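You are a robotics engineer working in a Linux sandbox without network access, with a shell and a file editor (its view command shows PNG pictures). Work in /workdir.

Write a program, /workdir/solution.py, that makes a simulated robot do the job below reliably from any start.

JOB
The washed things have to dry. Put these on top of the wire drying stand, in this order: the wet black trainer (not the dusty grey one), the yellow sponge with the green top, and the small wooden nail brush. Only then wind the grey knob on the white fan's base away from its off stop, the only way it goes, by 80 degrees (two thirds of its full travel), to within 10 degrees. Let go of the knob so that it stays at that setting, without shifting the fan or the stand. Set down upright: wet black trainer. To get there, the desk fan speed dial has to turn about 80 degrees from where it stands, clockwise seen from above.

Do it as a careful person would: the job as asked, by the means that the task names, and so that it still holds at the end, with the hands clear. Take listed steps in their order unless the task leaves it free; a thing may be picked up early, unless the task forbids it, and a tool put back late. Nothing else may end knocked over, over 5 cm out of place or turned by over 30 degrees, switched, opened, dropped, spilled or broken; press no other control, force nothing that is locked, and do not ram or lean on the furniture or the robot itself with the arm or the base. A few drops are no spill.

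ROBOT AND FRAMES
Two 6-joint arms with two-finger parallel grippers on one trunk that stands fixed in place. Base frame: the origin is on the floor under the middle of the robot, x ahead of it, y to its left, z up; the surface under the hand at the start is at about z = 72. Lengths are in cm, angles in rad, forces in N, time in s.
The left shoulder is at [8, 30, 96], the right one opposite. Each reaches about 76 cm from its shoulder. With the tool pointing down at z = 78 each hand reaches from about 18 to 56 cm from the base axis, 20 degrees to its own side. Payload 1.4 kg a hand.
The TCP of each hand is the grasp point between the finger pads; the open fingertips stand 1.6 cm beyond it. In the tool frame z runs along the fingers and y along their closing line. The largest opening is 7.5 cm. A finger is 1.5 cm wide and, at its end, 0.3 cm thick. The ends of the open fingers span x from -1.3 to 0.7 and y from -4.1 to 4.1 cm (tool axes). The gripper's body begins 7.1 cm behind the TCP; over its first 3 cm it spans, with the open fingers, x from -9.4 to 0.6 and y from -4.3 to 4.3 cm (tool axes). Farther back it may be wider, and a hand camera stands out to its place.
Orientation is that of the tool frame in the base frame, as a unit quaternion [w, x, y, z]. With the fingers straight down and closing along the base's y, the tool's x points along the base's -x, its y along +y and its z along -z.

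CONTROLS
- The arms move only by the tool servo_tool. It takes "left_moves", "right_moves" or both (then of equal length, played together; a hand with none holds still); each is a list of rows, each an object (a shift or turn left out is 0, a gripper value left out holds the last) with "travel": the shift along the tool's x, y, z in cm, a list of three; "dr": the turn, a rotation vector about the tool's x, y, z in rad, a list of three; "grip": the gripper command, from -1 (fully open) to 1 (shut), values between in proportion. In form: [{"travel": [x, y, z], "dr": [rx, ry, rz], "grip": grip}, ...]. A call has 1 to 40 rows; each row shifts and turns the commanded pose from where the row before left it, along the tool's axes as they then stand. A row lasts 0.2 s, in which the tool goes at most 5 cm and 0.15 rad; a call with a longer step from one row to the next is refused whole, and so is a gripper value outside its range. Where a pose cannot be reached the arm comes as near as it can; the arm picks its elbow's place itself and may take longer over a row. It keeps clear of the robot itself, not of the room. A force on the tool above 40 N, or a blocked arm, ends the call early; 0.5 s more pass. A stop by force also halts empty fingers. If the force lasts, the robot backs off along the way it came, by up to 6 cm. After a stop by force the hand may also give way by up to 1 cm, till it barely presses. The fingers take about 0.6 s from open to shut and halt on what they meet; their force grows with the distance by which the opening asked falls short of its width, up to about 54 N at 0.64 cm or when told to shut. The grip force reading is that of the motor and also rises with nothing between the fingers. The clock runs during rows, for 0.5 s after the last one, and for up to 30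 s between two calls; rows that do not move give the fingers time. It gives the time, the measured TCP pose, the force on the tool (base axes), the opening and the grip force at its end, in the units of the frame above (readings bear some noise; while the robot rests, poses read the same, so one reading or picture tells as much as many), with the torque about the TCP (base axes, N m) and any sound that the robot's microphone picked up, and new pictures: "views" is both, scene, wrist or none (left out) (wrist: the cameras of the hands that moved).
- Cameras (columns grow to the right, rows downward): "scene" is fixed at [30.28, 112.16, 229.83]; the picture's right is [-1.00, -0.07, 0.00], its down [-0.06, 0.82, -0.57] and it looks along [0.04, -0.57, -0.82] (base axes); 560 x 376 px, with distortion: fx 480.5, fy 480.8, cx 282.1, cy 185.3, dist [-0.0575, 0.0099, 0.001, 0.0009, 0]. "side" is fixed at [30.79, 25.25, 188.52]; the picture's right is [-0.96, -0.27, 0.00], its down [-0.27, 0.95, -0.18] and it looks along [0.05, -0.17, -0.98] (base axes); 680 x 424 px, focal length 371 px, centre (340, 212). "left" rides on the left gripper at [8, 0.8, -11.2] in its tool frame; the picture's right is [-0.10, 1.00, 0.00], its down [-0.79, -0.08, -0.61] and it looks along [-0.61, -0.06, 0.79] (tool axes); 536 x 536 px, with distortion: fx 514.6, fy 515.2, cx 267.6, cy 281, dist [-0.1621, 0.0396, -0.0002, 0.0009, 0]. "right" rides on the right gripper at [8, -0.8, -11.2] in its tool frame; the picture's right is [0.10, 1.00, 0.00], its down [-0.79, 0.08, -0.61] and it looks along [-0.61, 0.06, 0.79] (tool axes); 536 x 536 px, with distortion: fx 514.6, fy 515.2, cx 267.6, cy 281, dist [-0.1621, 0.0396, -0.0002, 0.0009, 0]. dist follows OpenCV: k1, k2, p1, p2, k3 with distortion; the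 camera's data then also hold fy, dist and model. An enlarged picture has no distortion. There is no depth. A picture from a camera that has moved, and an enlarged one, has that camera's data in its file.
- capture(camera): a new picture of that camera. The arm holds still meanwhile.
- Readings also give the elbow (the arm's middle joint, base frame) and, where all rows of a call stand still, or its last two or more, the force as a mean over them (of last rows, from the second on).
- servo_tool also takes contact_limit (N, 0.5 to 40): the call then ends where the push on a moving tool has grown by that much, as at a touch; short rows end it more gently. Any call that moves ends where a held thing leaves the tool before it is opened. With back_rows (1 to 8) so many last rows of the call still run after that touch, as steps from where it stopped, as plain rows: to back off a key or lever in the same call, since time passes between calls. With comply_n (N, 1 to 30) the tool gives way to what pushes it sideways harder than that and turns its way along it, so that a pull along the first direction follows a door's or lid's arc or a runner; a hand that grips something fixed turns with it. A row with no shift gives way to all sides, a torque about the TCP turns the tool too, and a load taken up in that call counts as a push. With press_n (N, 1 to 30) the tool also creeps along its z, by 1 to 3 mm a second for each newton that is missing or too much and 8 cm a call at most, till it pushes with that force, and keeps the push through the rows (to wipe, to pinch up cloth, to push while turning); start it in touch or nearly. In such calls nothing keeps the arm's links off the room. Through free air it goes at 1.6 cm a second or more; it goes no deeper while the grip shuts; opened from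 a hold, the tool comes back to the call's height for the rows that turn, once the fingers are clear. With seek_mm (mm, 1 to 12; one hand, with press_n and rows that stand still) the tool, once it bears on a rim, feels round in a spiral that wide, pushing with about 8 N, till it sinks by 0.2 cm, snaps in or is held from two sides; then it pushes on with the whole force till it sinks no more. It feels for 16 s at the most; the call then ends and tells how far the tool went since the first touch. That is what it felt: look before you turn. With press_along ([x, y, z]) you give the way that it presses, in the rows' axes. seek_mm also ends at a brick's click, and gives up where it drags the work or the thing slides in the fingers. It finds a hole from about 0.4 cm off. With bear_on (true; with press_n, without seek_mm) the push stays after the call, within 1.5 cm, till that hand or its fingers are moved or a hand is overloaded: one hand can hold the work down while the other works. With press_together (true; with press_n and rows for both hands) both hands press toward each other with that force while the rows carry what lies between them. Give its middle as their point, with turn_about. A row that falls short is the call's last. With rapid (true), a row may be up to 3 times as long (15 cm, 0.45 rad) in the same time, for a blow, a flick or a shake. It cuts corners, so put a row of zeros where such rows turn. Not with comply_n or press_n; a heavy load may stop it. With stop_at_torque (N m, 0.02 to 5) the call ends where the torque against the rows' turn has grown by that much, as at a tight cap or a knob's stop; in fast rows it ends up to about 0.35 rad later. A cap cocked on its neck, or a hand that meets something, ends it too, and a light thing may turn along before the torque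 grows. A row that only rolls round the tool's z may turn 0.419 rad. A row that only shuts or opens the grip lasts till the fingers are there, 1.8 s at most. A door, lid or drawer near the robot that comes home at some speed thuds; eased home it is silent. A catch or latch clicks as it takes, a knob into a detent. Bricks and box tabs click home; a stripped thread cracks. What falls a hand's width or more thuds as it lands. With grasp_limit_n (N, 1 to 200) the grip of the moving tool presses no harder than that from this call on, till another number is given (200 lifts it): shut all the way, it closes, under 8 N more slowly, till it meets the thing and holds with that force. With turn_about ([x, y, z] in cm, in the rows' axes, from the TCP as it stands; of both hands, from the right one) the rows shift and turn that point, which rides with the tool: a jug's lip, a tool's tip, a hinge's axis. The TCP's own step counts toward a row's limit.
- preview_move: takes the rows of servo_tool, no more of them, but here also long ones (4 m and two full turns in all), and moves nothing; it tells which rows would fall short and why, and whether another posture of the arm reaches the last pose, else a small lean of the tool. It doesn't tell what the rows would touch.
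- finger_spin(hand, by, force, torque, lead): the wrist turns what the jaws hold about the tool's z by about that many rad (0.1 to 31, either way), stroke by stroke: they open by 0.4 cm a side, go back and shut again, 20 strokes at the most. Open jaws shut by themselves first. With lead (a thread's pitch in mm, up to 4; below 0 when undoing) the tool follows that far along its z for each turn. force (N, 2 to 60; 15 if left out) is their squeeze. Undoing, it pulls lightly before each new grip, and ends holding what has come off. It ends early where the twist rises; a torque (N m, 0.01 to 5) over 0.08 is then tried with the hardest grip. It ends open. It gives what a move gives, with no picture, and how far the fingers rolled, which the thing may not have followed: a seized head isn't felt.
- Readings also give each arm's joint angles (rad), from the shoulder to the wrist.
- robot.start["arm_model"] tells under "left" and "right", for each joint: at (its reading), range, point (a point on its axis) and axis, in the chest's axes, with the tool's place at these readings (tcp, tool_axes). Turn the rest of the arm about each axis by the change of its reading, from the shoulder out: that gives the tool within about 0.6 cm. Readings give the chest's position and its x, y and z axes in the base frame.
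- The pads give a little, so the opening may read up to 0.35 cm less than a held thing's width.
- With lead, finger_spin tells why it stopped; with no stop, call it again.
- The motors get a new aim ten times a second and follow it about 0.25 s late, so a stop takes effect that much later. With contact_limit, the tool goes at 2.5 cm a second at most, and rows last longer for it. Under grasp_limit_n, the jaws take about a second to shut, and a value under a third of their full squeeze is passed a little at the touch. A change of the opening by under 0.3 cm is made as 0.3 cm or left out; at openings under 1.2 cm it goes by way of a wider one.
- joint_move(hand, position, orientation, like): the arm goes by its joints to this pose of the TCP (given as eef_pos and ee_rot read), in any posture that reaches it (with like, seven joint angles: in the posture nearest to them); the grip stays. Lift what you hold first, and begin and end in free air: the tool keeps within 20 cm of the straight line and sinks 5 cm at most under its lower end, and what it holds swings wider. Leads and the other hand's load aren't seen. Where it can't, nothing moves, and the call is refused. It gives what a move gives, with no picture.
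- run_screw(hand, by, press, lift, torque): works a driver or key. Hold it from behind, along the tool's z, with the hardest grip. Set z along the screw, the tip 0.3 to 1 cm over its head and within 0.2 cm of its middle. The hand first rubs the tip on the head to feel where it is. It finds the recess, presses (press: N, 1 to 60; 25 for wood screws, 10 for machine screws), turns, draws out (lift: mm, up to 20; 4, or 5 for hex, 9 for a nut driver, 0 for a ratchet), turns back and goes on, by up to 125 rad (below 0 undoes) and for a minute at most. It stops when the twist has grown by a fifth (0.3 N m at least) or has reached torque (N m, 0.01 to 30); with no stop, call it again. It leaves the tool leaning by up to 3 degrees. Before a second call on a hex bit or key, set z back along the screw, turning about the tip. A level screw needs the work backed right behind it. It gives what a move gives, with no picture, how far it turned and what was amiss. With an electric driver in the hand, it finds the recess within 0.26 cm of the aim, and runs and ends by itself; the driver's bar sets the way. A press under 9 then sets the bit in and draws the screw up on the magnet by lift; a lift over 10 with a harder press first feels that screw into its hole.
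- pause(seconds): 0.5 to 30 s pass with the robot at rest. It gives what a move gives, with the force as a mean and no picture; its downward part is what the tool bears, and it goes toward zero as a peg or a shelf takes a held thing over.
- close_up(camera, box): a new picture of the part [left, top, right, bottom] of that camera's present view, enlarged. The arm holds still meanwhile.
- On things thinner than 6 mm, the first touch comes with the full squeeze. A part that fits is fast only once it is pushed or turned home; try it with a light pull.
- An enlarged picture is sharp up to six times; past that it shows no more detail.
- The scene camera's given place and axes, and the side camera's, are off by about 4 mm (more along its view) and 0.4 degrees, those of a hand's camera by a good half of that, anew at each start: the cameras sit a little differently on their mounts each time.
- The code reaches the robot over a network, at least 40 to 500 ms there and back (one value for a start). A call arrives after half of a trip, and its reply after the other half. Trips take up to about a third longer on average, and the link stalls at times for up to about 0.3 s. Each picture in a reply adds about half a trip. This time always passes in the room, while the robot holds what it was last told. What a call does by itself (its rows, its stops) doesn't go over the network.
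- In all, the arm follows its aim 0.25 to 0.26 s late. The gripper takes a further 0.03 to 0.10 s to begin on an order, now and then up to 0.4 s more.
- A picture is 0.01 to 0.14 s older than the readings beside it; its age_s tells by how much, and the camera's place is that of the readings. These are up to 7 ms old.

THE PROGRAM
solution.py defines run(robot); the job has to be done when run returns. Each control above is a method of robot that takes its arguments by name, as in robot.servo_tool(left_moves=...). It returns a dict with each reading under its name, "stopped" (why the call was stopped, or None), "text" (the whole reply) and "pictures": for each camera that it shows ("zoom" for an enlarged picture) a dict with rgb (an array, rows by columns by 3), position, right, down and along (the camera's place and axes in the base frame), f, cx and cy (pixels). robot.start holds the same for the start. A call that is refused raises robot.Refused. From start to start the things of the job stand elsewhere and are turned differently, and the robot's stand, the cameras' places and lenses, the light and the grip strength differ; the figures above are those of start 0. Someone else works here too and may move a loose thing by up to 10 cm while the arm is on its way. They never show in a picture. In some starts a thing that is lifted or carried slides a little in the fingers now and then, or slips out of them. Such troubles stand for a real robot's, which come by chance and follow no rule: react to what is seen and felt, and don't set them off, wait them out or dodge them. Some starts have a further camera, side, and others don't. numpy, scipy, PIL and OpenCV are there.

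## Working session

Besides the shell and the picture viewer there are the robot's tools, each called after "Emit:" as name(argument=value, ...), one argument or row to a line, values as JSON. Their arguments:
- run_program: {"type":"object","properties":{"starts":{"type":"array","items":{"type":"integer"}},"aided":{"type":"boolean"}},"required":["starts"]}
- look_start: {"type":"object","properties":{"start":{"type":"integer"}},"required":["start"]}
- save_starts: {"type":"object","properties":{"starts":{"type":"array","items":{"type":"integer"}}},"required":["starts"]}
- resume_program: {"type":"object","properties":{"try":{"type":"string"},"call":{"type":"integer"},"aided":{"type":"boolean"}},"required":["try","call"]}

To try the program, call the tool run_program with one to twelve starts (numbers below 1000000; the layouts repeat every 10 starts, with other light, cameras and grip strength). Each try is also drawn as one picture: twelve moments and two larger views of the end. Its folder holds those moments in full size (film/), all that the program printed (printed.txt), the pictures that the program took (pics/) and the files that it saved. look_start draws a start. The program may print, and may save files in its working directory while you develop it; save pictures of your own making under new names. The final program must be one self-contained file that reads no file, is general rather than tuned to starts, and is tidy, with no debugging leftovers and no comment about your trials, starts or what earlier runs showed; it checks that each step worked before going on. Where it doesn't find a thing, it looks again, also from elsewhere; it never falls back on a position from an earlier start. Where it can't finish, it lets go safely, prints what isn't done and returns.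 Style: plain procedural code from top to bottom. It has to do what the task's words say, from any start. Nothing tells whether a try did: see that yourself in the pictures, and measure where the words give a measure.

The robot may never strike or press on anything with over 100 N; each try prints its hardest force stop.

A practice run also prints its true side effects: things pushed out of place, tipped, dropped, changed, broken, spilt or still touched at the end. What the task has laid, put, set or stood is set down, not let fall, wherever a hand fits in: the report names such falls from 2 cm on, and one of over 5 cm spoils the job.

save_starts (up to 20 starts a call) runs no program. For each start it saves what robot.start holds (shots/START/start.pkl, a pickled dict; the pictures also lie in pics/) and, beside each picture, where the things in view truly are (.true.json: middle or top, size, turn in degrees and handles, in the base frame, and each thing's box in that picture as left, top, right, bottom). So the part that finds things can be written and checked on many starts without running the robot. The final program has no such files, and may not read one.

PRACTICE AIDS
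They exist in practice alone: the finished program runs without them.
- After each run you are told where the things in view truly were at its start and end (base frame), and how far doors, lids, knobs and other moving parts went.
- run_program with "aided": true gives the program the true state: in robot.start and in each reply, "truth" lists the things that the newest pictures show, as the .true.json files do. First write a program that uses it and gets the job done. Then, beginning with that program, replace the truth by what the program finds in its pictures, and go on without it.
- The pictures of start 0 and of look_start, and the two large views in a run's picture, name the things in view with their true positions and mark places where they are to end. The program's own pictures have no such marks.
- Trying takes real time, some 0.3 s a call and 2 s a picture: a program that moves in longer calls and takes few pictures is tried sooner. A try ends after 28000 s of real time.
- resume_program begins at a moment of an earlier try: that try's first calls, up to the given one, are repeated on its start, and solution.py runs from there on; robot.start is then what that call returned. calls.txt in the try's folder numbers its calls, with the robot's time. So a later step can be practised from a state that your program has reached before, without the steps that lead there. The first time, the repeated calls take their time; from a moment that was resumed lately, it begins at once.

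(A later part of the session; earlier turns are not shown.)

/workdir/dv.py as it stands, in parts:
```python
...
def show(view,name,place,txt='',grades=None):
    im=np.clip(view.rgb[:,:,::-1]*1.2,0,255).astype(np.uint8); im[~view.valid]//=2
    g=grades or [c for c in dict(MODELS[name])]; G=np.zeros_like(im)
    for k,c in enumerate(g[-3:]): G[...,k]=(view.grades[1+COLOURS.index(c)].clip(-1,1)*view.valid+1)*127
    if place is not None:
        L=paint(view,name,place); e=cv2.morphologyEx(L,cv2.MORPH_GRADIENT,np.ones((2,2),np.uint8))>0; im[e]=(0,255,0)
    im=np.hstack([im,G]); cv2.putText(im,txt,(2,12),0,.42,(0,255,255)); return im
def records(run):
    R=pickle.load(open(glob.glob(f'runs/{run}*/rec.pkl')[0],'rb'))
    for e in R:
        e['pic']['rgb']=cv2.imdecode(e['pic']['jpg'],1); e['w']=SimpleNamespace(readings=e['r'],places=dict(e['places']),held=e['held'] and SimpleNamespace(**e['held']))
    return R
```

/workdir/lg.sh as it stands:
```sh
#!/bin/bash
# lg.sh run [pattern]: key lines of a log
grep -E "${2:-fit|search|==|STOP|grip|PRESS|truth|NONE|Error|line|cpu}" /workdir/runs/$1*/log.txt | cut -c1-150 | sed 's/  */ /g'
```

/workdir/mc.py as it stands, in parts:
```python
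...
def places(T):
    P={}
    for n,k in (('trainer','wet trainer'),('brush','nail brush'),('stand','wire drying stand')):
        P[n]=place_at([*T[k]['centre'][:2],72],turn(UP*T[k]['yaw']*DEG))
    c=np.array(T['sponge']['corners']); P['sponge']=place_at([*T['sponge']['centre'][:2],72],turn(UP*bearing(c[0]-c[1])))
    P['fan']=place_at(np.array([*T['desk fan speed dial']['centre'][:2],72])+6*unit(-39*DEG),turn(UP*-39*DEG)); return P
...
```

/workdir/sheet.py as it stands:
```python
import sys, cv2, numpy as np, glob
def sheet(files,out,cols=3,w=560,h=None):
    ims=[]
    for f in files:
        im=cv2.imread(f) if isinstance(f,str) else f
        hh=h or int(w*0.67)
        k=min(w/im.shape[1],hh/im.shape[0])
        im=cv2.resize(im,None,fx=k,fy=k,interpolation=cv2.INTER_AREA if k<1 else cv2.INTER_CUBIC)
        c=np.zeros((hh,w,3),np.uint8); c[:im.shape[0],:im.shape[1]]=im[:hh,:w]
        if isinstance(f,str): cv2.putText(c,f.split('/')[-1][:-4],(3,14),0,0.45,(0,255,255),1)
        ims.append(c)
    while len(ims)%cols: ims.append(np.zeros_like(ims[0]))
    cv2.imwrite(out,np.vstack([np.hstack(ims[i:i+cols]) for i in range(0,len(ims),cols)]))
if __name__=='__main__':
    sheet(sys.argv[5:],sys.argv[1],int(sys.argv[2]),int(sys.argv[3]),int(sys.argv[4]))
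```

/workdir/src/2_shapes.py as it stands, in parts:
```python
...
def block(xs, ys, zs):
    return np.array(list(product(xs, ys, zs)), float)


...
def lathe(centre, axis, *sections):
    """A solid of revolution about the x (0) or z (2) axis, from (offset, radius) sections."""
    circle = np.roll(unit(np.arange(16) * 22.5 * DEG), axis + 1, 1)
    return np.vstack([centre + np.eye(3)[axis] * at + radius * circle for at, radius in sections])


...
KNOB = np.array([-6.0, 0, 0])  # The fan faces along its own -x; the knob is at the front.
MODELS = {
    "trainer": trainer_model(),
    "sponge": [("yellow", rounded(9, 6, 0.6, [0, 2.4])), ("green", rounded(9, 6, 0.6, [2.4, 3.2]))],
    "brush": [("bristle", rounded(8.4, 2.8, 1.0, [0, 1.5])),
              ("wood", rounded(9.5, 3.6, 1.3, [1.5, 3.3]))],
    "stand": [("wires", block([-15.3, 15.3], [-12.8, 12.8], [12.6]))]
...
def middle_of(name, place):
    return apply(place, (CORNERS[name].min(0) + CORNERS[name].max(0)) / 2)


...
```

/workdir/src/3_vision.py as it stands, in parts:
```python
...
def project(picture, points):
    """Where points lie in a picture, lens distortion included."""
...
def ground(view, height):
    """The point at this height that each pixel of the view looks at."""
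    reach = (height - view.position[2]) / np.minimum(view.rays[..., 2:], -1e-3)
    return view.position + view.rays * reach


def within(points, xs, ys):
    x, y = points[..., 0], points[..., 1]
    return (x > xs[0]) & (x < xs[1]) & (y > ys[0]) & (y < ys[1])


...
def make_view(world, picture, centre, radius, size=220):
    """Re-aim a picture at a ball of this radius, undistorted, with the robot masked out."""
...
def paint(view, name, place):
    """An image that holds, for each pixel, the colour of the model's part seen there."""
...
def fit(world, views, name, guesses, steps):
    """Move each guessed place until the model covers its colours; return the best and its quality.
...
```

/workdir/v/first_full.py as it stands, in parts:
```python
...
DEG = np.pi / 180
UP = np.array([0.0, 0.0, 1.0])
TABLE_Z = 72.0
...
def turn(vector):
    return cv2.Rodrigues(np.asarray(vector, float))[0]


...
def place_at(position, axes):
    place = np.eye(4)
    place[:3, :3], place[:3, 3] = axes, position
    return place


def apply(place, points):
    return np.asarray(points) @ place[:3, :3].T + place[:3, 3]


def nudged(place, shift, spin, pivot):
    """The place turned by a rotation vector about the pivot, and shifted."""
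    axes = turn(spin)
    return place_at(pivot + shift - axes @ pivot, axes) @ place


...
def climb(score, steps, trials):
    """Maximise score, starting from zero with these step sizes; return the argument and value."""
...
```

```bash
cd /workdir && for s in 1 3 5; do echo "--- $s"; ./lg.sh 011_start$s 'fit|search trainer|==|STOP|truth|NONE' | head -14; done; ./lg.sh 011_start0 'fit|==|STOP|truth w|PRESS|truth s|truth n|NONE|grip 1'
```

```text
--- 1
 search trainer #1 q 0.71 (array([33.1, 32.5, 72. ]), array([0., 0., 1.])) err [ 0.1 0.1 0. -0.9] tilt 0
== grip trainer ('left', '28.6 36.7 77.6 -66.9 -8.0 22.0', 5.0)
 fit trainer #2 q 0.69 up [0. 0.] moved 1.2 err [0.3 0.2 0. 3.2] tilt 0
 fit trainer #3 q 0.55 up [0. 0.] moved 0.9 err [ 0.4 -0.6 0. 2.2] tilt 0
 32.4 l n4 28.8 36.1 78.9 -63.6 -7.6 22.1 w 4.4 F [0 1 1] STOP stopped in row 4 (left hand): the force on the tool changed by as much as w 
 search trainer #5 q 0.70 (array([33.2, 32.7, 72. ]), array([0., 0., 1.])) err [0.2 0.3 0. 0.5] tilt 0
== grip trainer ('left', '28.5 36.8 77.6 -65.5 -8.0 22.0', 5.0)
 fit trainer #6 q 0.69 up [0. 0.] moved 0.9 err [0.3 0.3 0. 3.7] tilt 0
 fit trainer #7 q 0.56 up [0. 0.] moved 1.2 err [ 0.4 -0.7 0. 2.5] tilt 0
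 56.1 l n2 28.6 35.9 78.9 -62.8 -8.6 21.8 w 4.4 F [-2 1 2] STOP stopped in row 2 (left hand): the force on the tool changed by as much as w 
 search trainer #9 q 0.71 (array([33.1, 32.7, 72. ]), array([0., 0., 1.])) err [ 0.1 0.3 0. -0.8] tilt 0
== grip trainer ('left', '28.5 36.9 77.6 -66.8 -8.0 22.0', 5.0)
 fit trainer #10 q 0.70 up [0. 0.] moved 1.2 err [0.3 0.3 0. 3.3] tilt 0
 fit trainer #11 q 0.56 up [0. 0.] moved 0.9 err [ 0.4 -0.6 0. 3.1] tilt 0
--- 3
 search trainer #1 q 0.71 (array([49.6, 30. , 72. ]), array([0., 0., 1.])) err [ 0.3 -0.1 0. -0.9] tilt 0
== grip trainer ('left', '55.3 27.5 77.6 -0.9 -8.0 40.0', 4.0)
 fit trainer #2 q 0.48 up [0. 0.] moved 8.2 err [ 8.4 -0.5 0. -2.6] tilt 0
 search trainer #4 q 0.70 (array([49.4, 30. , 72. ]), array([0., 0., 1.])) err [ 0.1 -0.1 0. -0.2] tilt 0
== grip trainer ('left', '55.1 27.5 77.6 -0.2 -8.0 40.0', 4.0)
 fit trainer #5 q 0.51 up [0. 0.] moved 9.7 err [ 9.2 0.1 0. -6.8] tilt 0
 search trainer #7 q 0.71 (array([49.5, 30. , 72. ]), array([0., 0., 1.])) err [ 0.2 -0.1 0. -0.6] tilt 0
== grip trainer ('left', '55.2 27.5 77.6 -0.6 -8.0 40.0', 4.0)
 fit trainer #8 q 0.49 up [0. 0.] moved 8.5 err [ 8.2 0.1 0. -6. ] tilt 0
 search trainer #9 q 0.80 (array([52.9, 28.4, 72. ]), array([0., 0., 1.])) err [ 3.6 -1.7 0. -1.3] tilt 0
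== grip trainer ('left', '58.6 25.8 77.6 -1.3 -8.0 40.0', 4.0)
 fit trainer #10 q 0.57 up [0. 0.] moved 5.1 err [ 6.1 0.8 0. -9.8] tilt 0
 search trainer #12 q 0.71 (array([49.6, 30. , 72. ]), array([0., 0., 1.])) err [ 0.3 -0.1 0. -0.2] tilt 0
== grip trainer ('left', '55.3 27.4 77.6 -0.2 -8.0 40.0', 4.0)
--- 5
 search trainer #1 q 0.75 (array([51. , 33.5, 72. ]), array([0., 0., 1.])) err [-0.5 0.4 0. -0.9] tilt 0
== grip trainer ('left', '56.7 36.1 77.6 1.1 8.0 34.0', 4.4)
 fit trainer #2 q 0.71 up [0. 0.] moved 3.3 err [ 2.6 0.4 0. -4.5] tilt 0
 fit trainer #3 q 0.00 up [0. 0.] moved 0.9 err [ 2.9 0.6 0. -7.4] tilt 0
 search trainer #5 q 0.75 (array([50.8, 33.5, 72. ]), array([0., 0., 1.])) err [-0.7 0.4 0. -0. ] tilt 0
== grip trainer ('left', '56.4 36.2 77.6 2.0 8.0 34.0', 4.4)
 fit trainer #6 q 0.72 up [0. 0.] moved 3.8 err [ 2.5 0.3 0. -7.5] tilt 0
 fit trainer #7 q 0.00 up [0. 0.] moved 0.9 err [ 3. 0.7 0. -9. ] tilt 0
 search trainer #9 q 0.75 (array([51. , 33.5, 72. ]), array([0., 0., 1.])) err [-0.5 0.4 0. -0.9] tilt 0
== grip trainer ('left', '56.7 36.1 77.6 1.1 8.0 34.0', 4.4)
 fit trainer #10 q 0.73 up [0. 0.] moved 3.5 err [ 2.5 0.4 0. -6. ] tilt 0
 fit trainer #11 q 0.00 up [0. 0.] moved 0.9 err [ 2.9 0.7 0. -8.1] tilt 0
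 search trainer #12 q 0.81 (array([51.4, 32.4, 72. ]), array([0., 0., 1.])) err [-0.1 -0.7 0. -1.5] tilt 0
== grip trainer ('left', '57.1 35.0 77.6 0.5 8.0 34.0', 4.4)
== grip trainer ('left', '36.7 45.0 77.6 -77.6 -8.0 22.0', 4.5)
 fit trainer #2 q 0.86 up [0. 0.] moved 2.1 err [ 0.3 -1.7 0. -1.6] tilt 0
 fit trainer #3 q 0.75 up [0. 0.] moved 0.3 err [ 0.4 -1.5 0. -0.9] tilt 0
 fit trainer #4 q 0.64 up [0. 0.] moved 0.4 err [ 0.4 -1.2 0. -2.1] tilt 0
 truth wet trainer [39.6, 39.8, 77.5] -78.0 0 
 37.5 l n1 grip 1.00 36.1 43.5 77.4 -78.7 -8.8 21.2 w 0.94 F [-1 2 8] 
 38.4 l n1 grip 1.00 36.1 43.5 77.4 -78.7 -8.8 21.2 w 0.92 F [-1 3 10] 
 truth wet trainer [39.3, 39.2, 79.0] -79.0 2 
 truth wet trainer [39.9, 39.5, 81.5] -79.0 1 
== spot trainer 53.3 8.8 90.4 -15.0 -8.0 22.0 1.9
 truth wet trainer [57.8, 10.8, 95.4] -13.0 2 
 truth wet trainer [58.6, 10.6, 94.1] -13.0 3 
 fit stand #6 q 0.84 up [0. 0.] moved 0.1 err [0.3 0.1 0. 0.2] tilt 0
 truth wet trainer [58.9, 10.5, 90.8] -13.0 3 
 54.2 l n18 PRESS 53.6 8.8 90.4 -14.8 -7.9 22.1 w 0.91 F [ 7 -2 4] 
 truth wet trainer [59.1, 10.5, 90.3] -13.0 0 
 fit trainer #8 q 0.75 up [-0. 0.] moved 1.4 err [ 0.5 -0.2 0. 1.6] tilt 0
== grip sponge ('right', '38.8 -32.5 74.3 -7.5 0.0 28.0', 4.8)
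 fit sponge #9 q 0.88 up [0. 0.] moved 1.2 err [-0.2 -0.4 0. 3. ] tilt None
 fit sponge #10 q 0.82 up [0. 0.] moved 0.5 err [-0.1 -0.4 0. 7.1] tilt None
 fit sponge #11 q 0.67 up [0. 0.] moved 0.6 err [-0.2 0.1 0. 9.1] tilt None
 truth sponge [38.4, -32.9, 73.6] 
 79.0 r n1 grip 1.00 38.6 -33.1 74.5 -1.7 0.2 29.0 w 4.95 F [-2 0 2] 
 truth sponge [37.2, -32.8, 76.8] 
== spot sponge 53.9 -3.9 87.1 24.7 0.0 28.0 2.0
 truth sponge [53.7, -4.2, 90.1] 
 truth sponge [53.7, -4.3, 89.3] 
 truth sponge [53.6, -4.3, 89.3] 
 fit stand #13 q 0.82 up [0. 0.] moved 0.1 err [0.4 0.1 0. 0.5] tilt 0
 truth sponge [53.8, -4.2, 86.4] 
 92.8 r n18 PRESS 54.3 -3.7 87.4 24.7 -0.1 29.3 w 4.66 F [1 0 4] 
 fit sponge #15 q 0.79 up [-0. 0.] moved 0.8 err [ 0.3 0.2 -0. -0.2] tilt None
== grip brush ('left', '32.0 12.0 74.3 61.5 0.0 10.0', 1.7)
 fit brush #16 q 0.95 up [0. 0.] moved 1.7 err [-1. -0.4 0. -3.6] tilt 0
 fit brush #17 q 0.90 up [0. 0.] moved 0.6 err [-0.7 0. 0. -3. ] tilt 0
 fit brush #18 q 0.83 up [0. 0.] moved 0.2 err [-0.5 0.1 0. -3.8] tilt 0
 truth nail brush [31.1, 12.2, 73.7] 64.0 0 
 117.7 l n1 grip 1.00 30.6 12.1 74.2 59.8 0.3 9.8 w 3.57 F [0 0 1] 
 118.6 l n1 grip 1.00 30.6 12.1 74.2 59.8 0.3 9.8 w 3.56 F [0 0 0] 
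 truth nail brush [30.8, 12.4, 77.0] 64.0 1 
 truth nail brush [31.3, 12.2, 77.8] 64.0 0 
== spot brush 46.4 5.4 87.1 -84.9 0.0 10.0 1.7
 truth nail brush [46.1, 5.1, 90.6] -81.0 3 
 truth nail brush [46.3, 5.0, 90.2] -82.0 3 
 fit stand #20 q 0.83 up [0. 0.] moved 0.1 err [ 0.4 0.2 0. -0.7] tilt 0
 truth nail brush [46.3, 5.2, 86.6] -82.0 2 
 135.7 l n18 PRESS 46.5 5.3 87.4 -85.0 0.5 10.1 w 3.56 F [ 4 -4 5] 
 truth nail brush [46.3, 5.2, 86.5] -82.0 0 
 fit brush #22 q 0.79 up [ 0. -0.] moved 0.5 err [ 0.3 -0. 0. 0.2] tilt 0
 fit foot #23 q 0.86 up [-1. 4.] moved 2.8 err [0.8 0.5 1. 4.2] tilt None
 fit knob #25 q 0.95 up [-1. 4.] moved 0.3 err [0.3 0.3 0.8 3.8] tilt None
 fit foot #26 q 0.00 up [-10. 11.] moved 72.1 err [ 35.6 -56. 17.9 -16.7] tilt None
 168.9 r n1 grip 1.00 60.9 -27.8 77.2 -21.2 -3.6 67.2 w 3.11 F [2 1 0] 
 181.4 r n1 grip 1.00 60.7 -27.7 77.2 -21.6 -3.6 66.7 w 3.08 F [-1 0 -1] 
 195.0 r n1 grip 1.00 61.4 -28.1 78.5 -22.1 -3.2 68.9 w 2.89 F [-7 4 5] 
 207.9 r n1 grip 1.00 60.7 -27.6 77.0 -20.8 -3.8 66.3 w 3.12 F [ 1 -1 0] 
 fit foot #27 q 0.83 up [-0. 4.] moved 0.6 err [0.5 0.7 1.2 4.5] tilt None
 fit knob #29 q 0.89 up [1. 4.] moved 1.1 err [ 0.2 0.3 0.7 18.3] tilt None
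 fit foot #30 q 0.65 up [2. 5.] moved 1.3 err [-0.3 0.2 1.2 2.5] tilt None
 241.4 r n1 grip 1.00 60.3 -27.5 77.7 -25.4 -6.0 64.8 w 3.17 F [-9 3 5] 
 253.3 r n1 grip 1.00 60.1 -27.3 77.7 -25.1 -5.3 64.8 w 3.17 F [0 0 0] 
 fit foot #31 q 0.84 up [-0. 4.] moved 1.4 err [0.5 0.6 1.2 4. ] tilt None
 fit knob #33 q 0.89 up [-0. 4.] moved 0.6 err [-0. 0.6 1.2 0.8] tilt None
```

```bash
cd /workdir && cat > ov.py <<'E'
# ov.py run:idx:name ... -> wrist pictures with the true model outline
exec(open('dv.py').read())
ims=[]; C={}
for a in sys.argv[1:]:
    run,i,n=(a.split(':')+[''])[:3]; R=C.setdefault(run,None) or records(run); C[run]=R; e=R[int(i)]; p=e['pic']; im=np.clip(p['rgb'][:,:,::-1]*1.3,0,255).astype(np.uint8)
    if n and n in e['places']:
        for _,part in MODELS[n]: cv2.polylines(im,[cv2.convexHull(project(p,apply(e['places'][n],part)).astype(np.int32))],True,(0,255,0),1)
    im=cv2.resize(im,(400,400*im.shape[0]//im.shape[1])); cv2.putText(im,a,(3,14),0,.5,(0,255,255)); ims.append(im)
sheet(ims,'v/a.png',min(4,len(ims)),400,400)
E
python3 ov.py 011_start1:2:trainer 011_start1:3:trainer 011_start3:2:trainer 011_start5:2:trainer 011_start5:3:trainer 011_start0:26 011_start0:29 011_start0:33; sed 's/  */ /g' runs/011_start1/log.txt | sed -n 8,20p | cut -c1-110;  sed 's/  */ /g' runs/011_start0/log.txt | grep -A45 'fit foot #26' | cut -c1-100
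```

```text
== grip trainer ('left', '28.6 36.7 77.6 -66.9 -8.0 22.0', 5.0)
 20.6 l n1 grip -1.00 21.2 33.0 100.0 10.1 0.2 14.9 w 7.51 F [ 2 -1 1] 
 path 21.3 33.0 99.9 9.5 0.2 14.9 > 24.5 35.8 93.2 -25.8 -3.9 18.6 > 27.7 38.9 85.6 -66.9 -8.0 22.0
 24.5 l n14 27.5 39.0 85.5 -66.6 -7.7 21.9 w 7.51 F [-2 -2 0] 
 fit trainer #2 q 0.69 up [0. 0.] moved 1.2 err [0.3 0.2 0. 3.2] tilt 0
 27.2 l n5 28.2 37.4 81.8 -63.4 -8.0 22.0 w 7.51 F [-1 0 2] 
 fit trainer #3 q 0.55 up [0. 0.] moved 0.9 err [ 0.4 -0.6 0. 2.2] tilt 0
 28.4 l n1 28.1 36.4 81.5 -63.8 -8.5 22.1 w 7.51 F [2 1 0] 
 29.8 l n1 grip -0.17 28.1 36.3 81.5 -63.8 -8.7 22.1 w 4.4 F [0 1 0] 
 32.4 l n4 28.8 36.1 78.9 -63.6 -7.6 22.1 w 4.4 F [0 1 1] STOP stopped in row 4 (left hand): the force on the 
 34.6 l n8 27.6 38.0 86.4 -63.5 -8.0 22.3 w 4.4 F [ 1 -1 -3] 
 path 23.9 35.3 94.0 -23.3 -4.0 18.2 > 21.0 33.0 99.9 9.4 0.0 15.0 > 21.0 33.0 100.0 10.0 0.0 15.0
 38.3 l n12 20.9 33.1 100.0 9.5 0.3 15.4 w 4.4 F [ 0 1 -2] 
 fit foot #26 q 0.00 up [-10. 11.] moved 72.1 err [ 35.6 -56. 17.9 -16.7] tilt None
 158.4 r n1 grip -0.17 57.9 -24.8 80.8 -35.8 -3.2 49.3 w 4.36 F [-4 -1 2] 
 160.5 r n7 58.7 -26.4 78.3 -23.2 -2.8 65.7 w 4.36 F [0 2 2] 
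 161.3 r n1 58.5 -26.3 78.1 -23.0 -3.0 65.9 w 4.36 F [1 1 3] 
 162.8 r n4 60.6 -27.3 77.2 -23.1 -3.7 67.1 w 4.36 F [-4 -1 2] 
 163.9 r n2 60.9 -27.3 77.2 -20.9 -3.6 67.3 w 4.36 F [2 2 0] 
 164.7 r n1 61.0 -27.4 77.2 -20.9 -3.6 67.2 w 4.36 F [-1 1 0] 
 165.6 r n1 61.0 -27.4 77.2 -20.8 -3.4 67.1 w 4.36 F [-2 -1 -2] 
 166.5 r n1 60.9 -27.5 77.2 -20.9 -3.4 67.4 w 4.36 F [ 2 1 -2] 
 truth desk fan speed dial [61.3, -28.1, 76.7] -0.0
 168.9 r n1 grip 1.00 60.9 -27.8 77.2 -21.2 -3.6 67.2 w 3.11 F [2 1 0] 
 truth desk fan speed dial [61.3, -28.1, 76.7] 18.9
 172.7 r n16 60.6 -27.4 77.3 -40.4 -3.4 67.7 w 3.11 F [-6 -4 1] 
 173.8 r n1 grip -0.17 61.0 -27.3 77.6 -40.3 -2.4 68.3 w 4.4 F [-4 -2 1] 
 177.1 r n13 61.1 -27.2 77.3 -22.4 -3.7 68.0 w 4.41 F [ 2 1 -3] 
 truth desk fan speed dial [61.3, -28.1, 76.7] 18.0
 178.0 r n1 61.0 -27.3 77.3 -20.2 -2.8 67.2 w 4.4 F [ 3 1 -3] 
 178.8 r n1 60.9 -27.3 77.3 -20.3 -3.0 67.2 w 4.41 F [ 2 1 -3] 
 179.7 r n1 60.9 -27.4 77.3 -20.7 -3.3 67.0 w 4.4 F [-3 -1 -3] 
 181.4 r n1 grip 1.00 60.7 -27.7 77.2 -21.6 -3.6 66.7 w 3.08 F [-1 0 -1] 
 truth desk fan speed dial [61.3, -28.1, 76.7] 35.6
 185.0 r n15 60.5 -27.3 77.4 -39.5 -4.1 67.2 w 3.08 F [-6 -3 0] 
 185.9 r n1 grip -0.17 61.5 -27.1 78.4 -40.4 -1.8 69.1 w 4.38 F [-3 -1 0] 
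 truth desk fan speed dial [61.3, -28.1, 76.8] 39.2
 189.2 r n13 61.1 -27.2 78.2 -23.4 -4.3 70.0 w 4.38 F [-2 4 0] 
 truth desk fan speed dial [61.5, -28.2, 77.2] 30.1
 190.2 r n2 61.5 -27.4 78.5 -21.7 -3.8 69.6 w 4.38 F [-6 5 4] 
 truth desk fan speed dial [61.5, -28.3, 77.4] 27.3
 191.3 r n2 61.6 -27.5 78.6 -20.7 -3.5 69.5 w 4.37 F [-2 5 4] 
 truth desk fan speed dial [61.5, -28.3, 77.4] 28.7
 192.4 r n2 61.5 -27.4 78.5 -20.6 -3.5 69.2 w 4.37 F [-6 4 5] 
 truth desk fan speed dial [61.6, -28.3, 77.4] 28.4
 195.0 r n1 grip 1.00 61.4 -28.1 78.5 -22.1 -3.2 68.9 w 2.89 F [-7 4 5] 
 truth desk fan speed dial [61.4, -28.1, 76.7] 47.7
 198.7 r n15 60.9 -27.4 78.0 -41.0 -1.4 67.5 w 2.87 F [-9 -1 8] 
 199.8 r n1 grip -0.17 61.0 -26.7 77.1 -39.4 -0.4 66.0 w 4.38 F [-5 -1 4] 
 truth desk fan speed dial [61.4, -28.1, 76.7] 37.2
 202.9 r n12 61.0 -27.1 76.9 -20.6 -3.3 66.4 w 4.38 F [-1 1 3] 
 203.9 r n1 60.9 -27.2 76.9 -20.3 -2.8 66.9 w 4.37 F [2 2 3] 
 204.8 r n1 60.9 -27.4 76.9 -20.1 -2.9 66.8 w 4.37 F [4 1 0] 
 205.7 r n1 60.7 -27.4 77.0 -20.8 -3.5 66.6 w 4.37 F [ 2 1 -1] 
 207.9 r n1 grip 1.00 60.7 -27.6 77.0 -20.8 -3.8 66.3 w 3.12 F [ 1 -1 0] 
 truth desk fan speed dial [61.4, -28.1, 76.7] 56.5
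 211.8 r n16 60.5 -27.1 77.1 -40.1 -3.8 67.0 w 3.12 F [-8 -3 3] 
 truth desk fan speed dial [61.4, -28.1, 76.7] 60.4
 212.9 r n1 grip -0.17 60.5 -27.1 77.1 -40.2 -3.5 67.1 w 4.42 F [-4 -1 1] 
```

View /workdir/v/a.png

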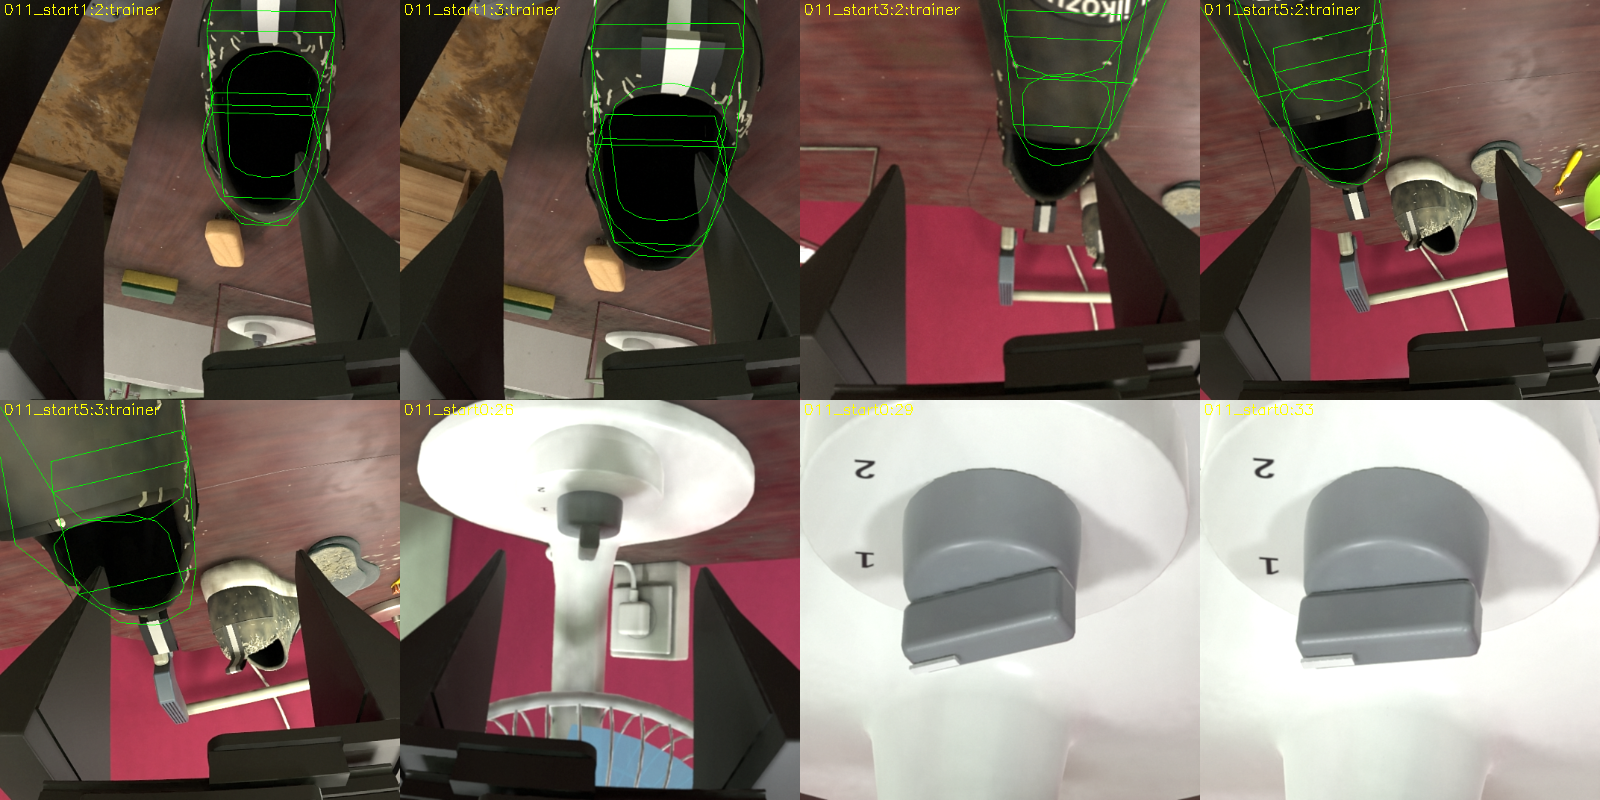

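```bash
cd /workdir && cat > t5.py <<'E'
exec(open('dv.py').read())
R=records('011_start0'); ims=[]
for i in (25,29,33):
    e=R[i]; w=e['w']; fan=w.places['fan']; g=fan@place_at(KNOB,np.eye(3)); c=middle_of('knob',g); v=make_view(w,e['pic'],c,3.6)
    true=e['T']['desk fan speed dial']['now']; out=[]; best=(-1e9,)
    for a in np.arange(-30,31,6)+true:
        P,q=fit(w,[v],'knob',[fan@place_at(KNOB,turn(-UP*a*DEG))],(0.3,0.3,0.6,0,0,0))
        cov=(np.take_along_axis(v.grades,paint(v,'knob',P)[None],0)[0]*v.valid).sum(); out.append(int(cov)); best=max(best,(cov,a,P),key=lambda t:t[0])
    print(i,true,out,best[1]); ims.append(show(v,'knob',best[2]))
sheet(ims,'v/a.png',3,520,260)
for run in ('011_start0','010_start4'):
  for i,e in enumerate(records(run)):
    if e['camera'] in('right',) and e['key']!='zoom':
        p=e['pic']; c=p['position']+p['along']*22
        if 'fan' in e['places'] and np.linalg.norm(e['places']['fan'][:3,3]-p['position'])<33: c=middle_of('foot',e['places']['fan'])
        e['w'].held=None; v=make_view(e['w'],p,c,14); print(run,i,v.reference.round(2),(v.valid & within(ground(v, TABLE_Z), (24, 75), (-42, 70))).sum())
E
python3 t5.py
```

```text
25 0.0 [6602, 6784, 6927, 7054, 7262, 7430, 7297, 7083, 6921, 6792, 6619] 0.0
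29 60.2 [6255, 6380, 6461, 6456, 6440, 6430, 6399, 6327, 6220, 6168, 6135] 42.2
33 74.4 [6655, 6732, 6734, 6744, 6757, 6770, 6795, 6736, 6673, 6608, 6548] 80.4
011_start0 9 [ 0.32 -0.04  4.05] 16811
011_start0 10 [ 0.31 -0.05  4.11] 19257
011_start0 11 [ 0.29 -0.06  4.11] 21194
011_start0 23 [ 0.28 -0.05  4.08] 17640
011_start0 24 [ 0.29 -0.05  4.07] 17642
011_start0 26 [ 0.02 -0.03  5.15] 11312
011_start0 27 [ 0.3  -0.05  4.09] 16802
011_start0 28 [ 0.3  -0.05  4.09] 16803
011_start0 30 [ 0.19 -0.03  4.13] 13073
011_start0 31 [ 0.29 -0.05  4.14] 16652
011_start0 32 [ 0.29 -0.05  4.12] 16643Traceback (most recent call last):
  File "/workdir/t5.py", line 16, in <module>
    e['w'].held=None; v=make_view(e['w'],p,c,14); print(run,i,v.reference.round(2),(v.valid & within(ground(v, TABLE_Z), (24, 75), (-42, 70))).sum())
                                                              ^^^^^^^^^^^
AttributeError: 'NoneType' object has no attribute 'reference'
```

View /workdir/v/a.png

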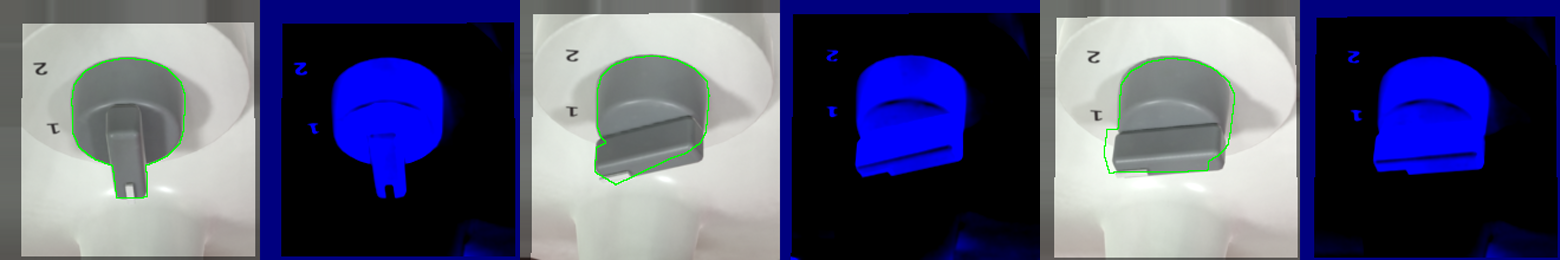

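```bash
cd /workdir && cat > t6.py <<'E'
exec(open('dv.py').read())
D=[]
for run,idx in (('011_start0',(25,29,33)),('010_start4',(39,52))):
    R=records(run)
    for i in idx:
        e=R[i]; w=e['w']; fan=w.places['fan']; true=e['T']['desk fan speed dial']['now']; g=fan@place_at(KNOB,turn(-UP*true*DEG)); c=middle_of('knob',g)
        D.append([w,make_view(w,e['pic'],c,3.0,260),g,true,fan])
def model(p):
    r0,r1,z1,hl,hw,zt,m0,m1=p
    bar=np.vstack([block([-hl,hl],[-hw,hw],[5.0,zt-0.1]),block([-hl+.1,hl-.1],[-hw+.1,hw-.1],[zt])])
    return [("grey", lathe([0,0,0],2,(3.6,r0),(z1-0.15,r1),(z1,r1-0.14))),("grey",bar)]
def cov(v,P): return (np.take_along_axis(v.grades,paint(v,'knob',P)[None],0)[0]*v.valid).sum()
p=np.array([1.58,1.5,5.0,1.45,0.41,5.9,0,0])
for it in range(5):
    MODELS['knob']=model(p)
    for d in D: d[2],q=fit(d[0],[d[1]],'knob',[d[2]],(0.2,0.2,0.4,0,0,0))
    def sc(x):
        MODELS['knob']=model(p+x); return sum(cov(d[1],d[2]) for d in D)
    x,val=climb(sc,[0,.05,.1,.1,.05,.1,0,0],300); p=p+x; print(p.round(2),val)
MODELS['knob']=model(p); ims=[]
for w,v,g,true,fan in D:
    out=[]
    for a in np.arange(-15,16,3):
        P,q=fit(w,[v],'knob',[nudged(g,0,-fan[:3,2]*a*DEG,g[:3,3])],(0.2,0.2,0.4,0,0,0)); out.append(int(cov(v,P)))
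    print(true,np.array(out)-max(out),apply(np.linalg.inv(fan),g[:3,3]).round(2)); ims.append(show(v,'knob',g)[:,:260])
sheet(ims,'v/a.png',5,320,320)
E
python3 t6.py
```

```text
[1.58 1.47 5.03 1.41 0.4  6.03 0.   0.  ] 71178.421875
[1.58 1.46 5.04 1.4  0.39 6.04 0.   0.  ] 71341.96875
[1.58 1.46 5.04 1.4  0.39 6.04 0.   0.  ] 71368.265625
[1.58 1.46 5.04 1.4  0.39 6.04 0.   0.  ] 71372.84375
[1.58 1.46 5.04 1.4  0.39 6.04 0.   0.  ] 71372.84375
0.0 [-720 -587 -418 -249  -83    0 -131 -265 -451 -618 -778] [-6.41 -0.03  0.31]
60.2 [-672 -487 -302 -143  -61  -14   -4    0  -57 -142 -227] [-6.29 -0.01  0.04]
74.4 [-628 -486 -359 -233 -130  -37   -1    0  -21 -127 -220] [-6.41  0.05  0.23]
0.0 [-730 -625 -465 -297 -124    0  -83 -202 -365 -530 -689] [-6.41  0.03  0.25]
75.3 [-567 -432 -311 -203 -105  -26   -2    0  -78 -171 -261] [-6.4  -0.02  0.15]
```

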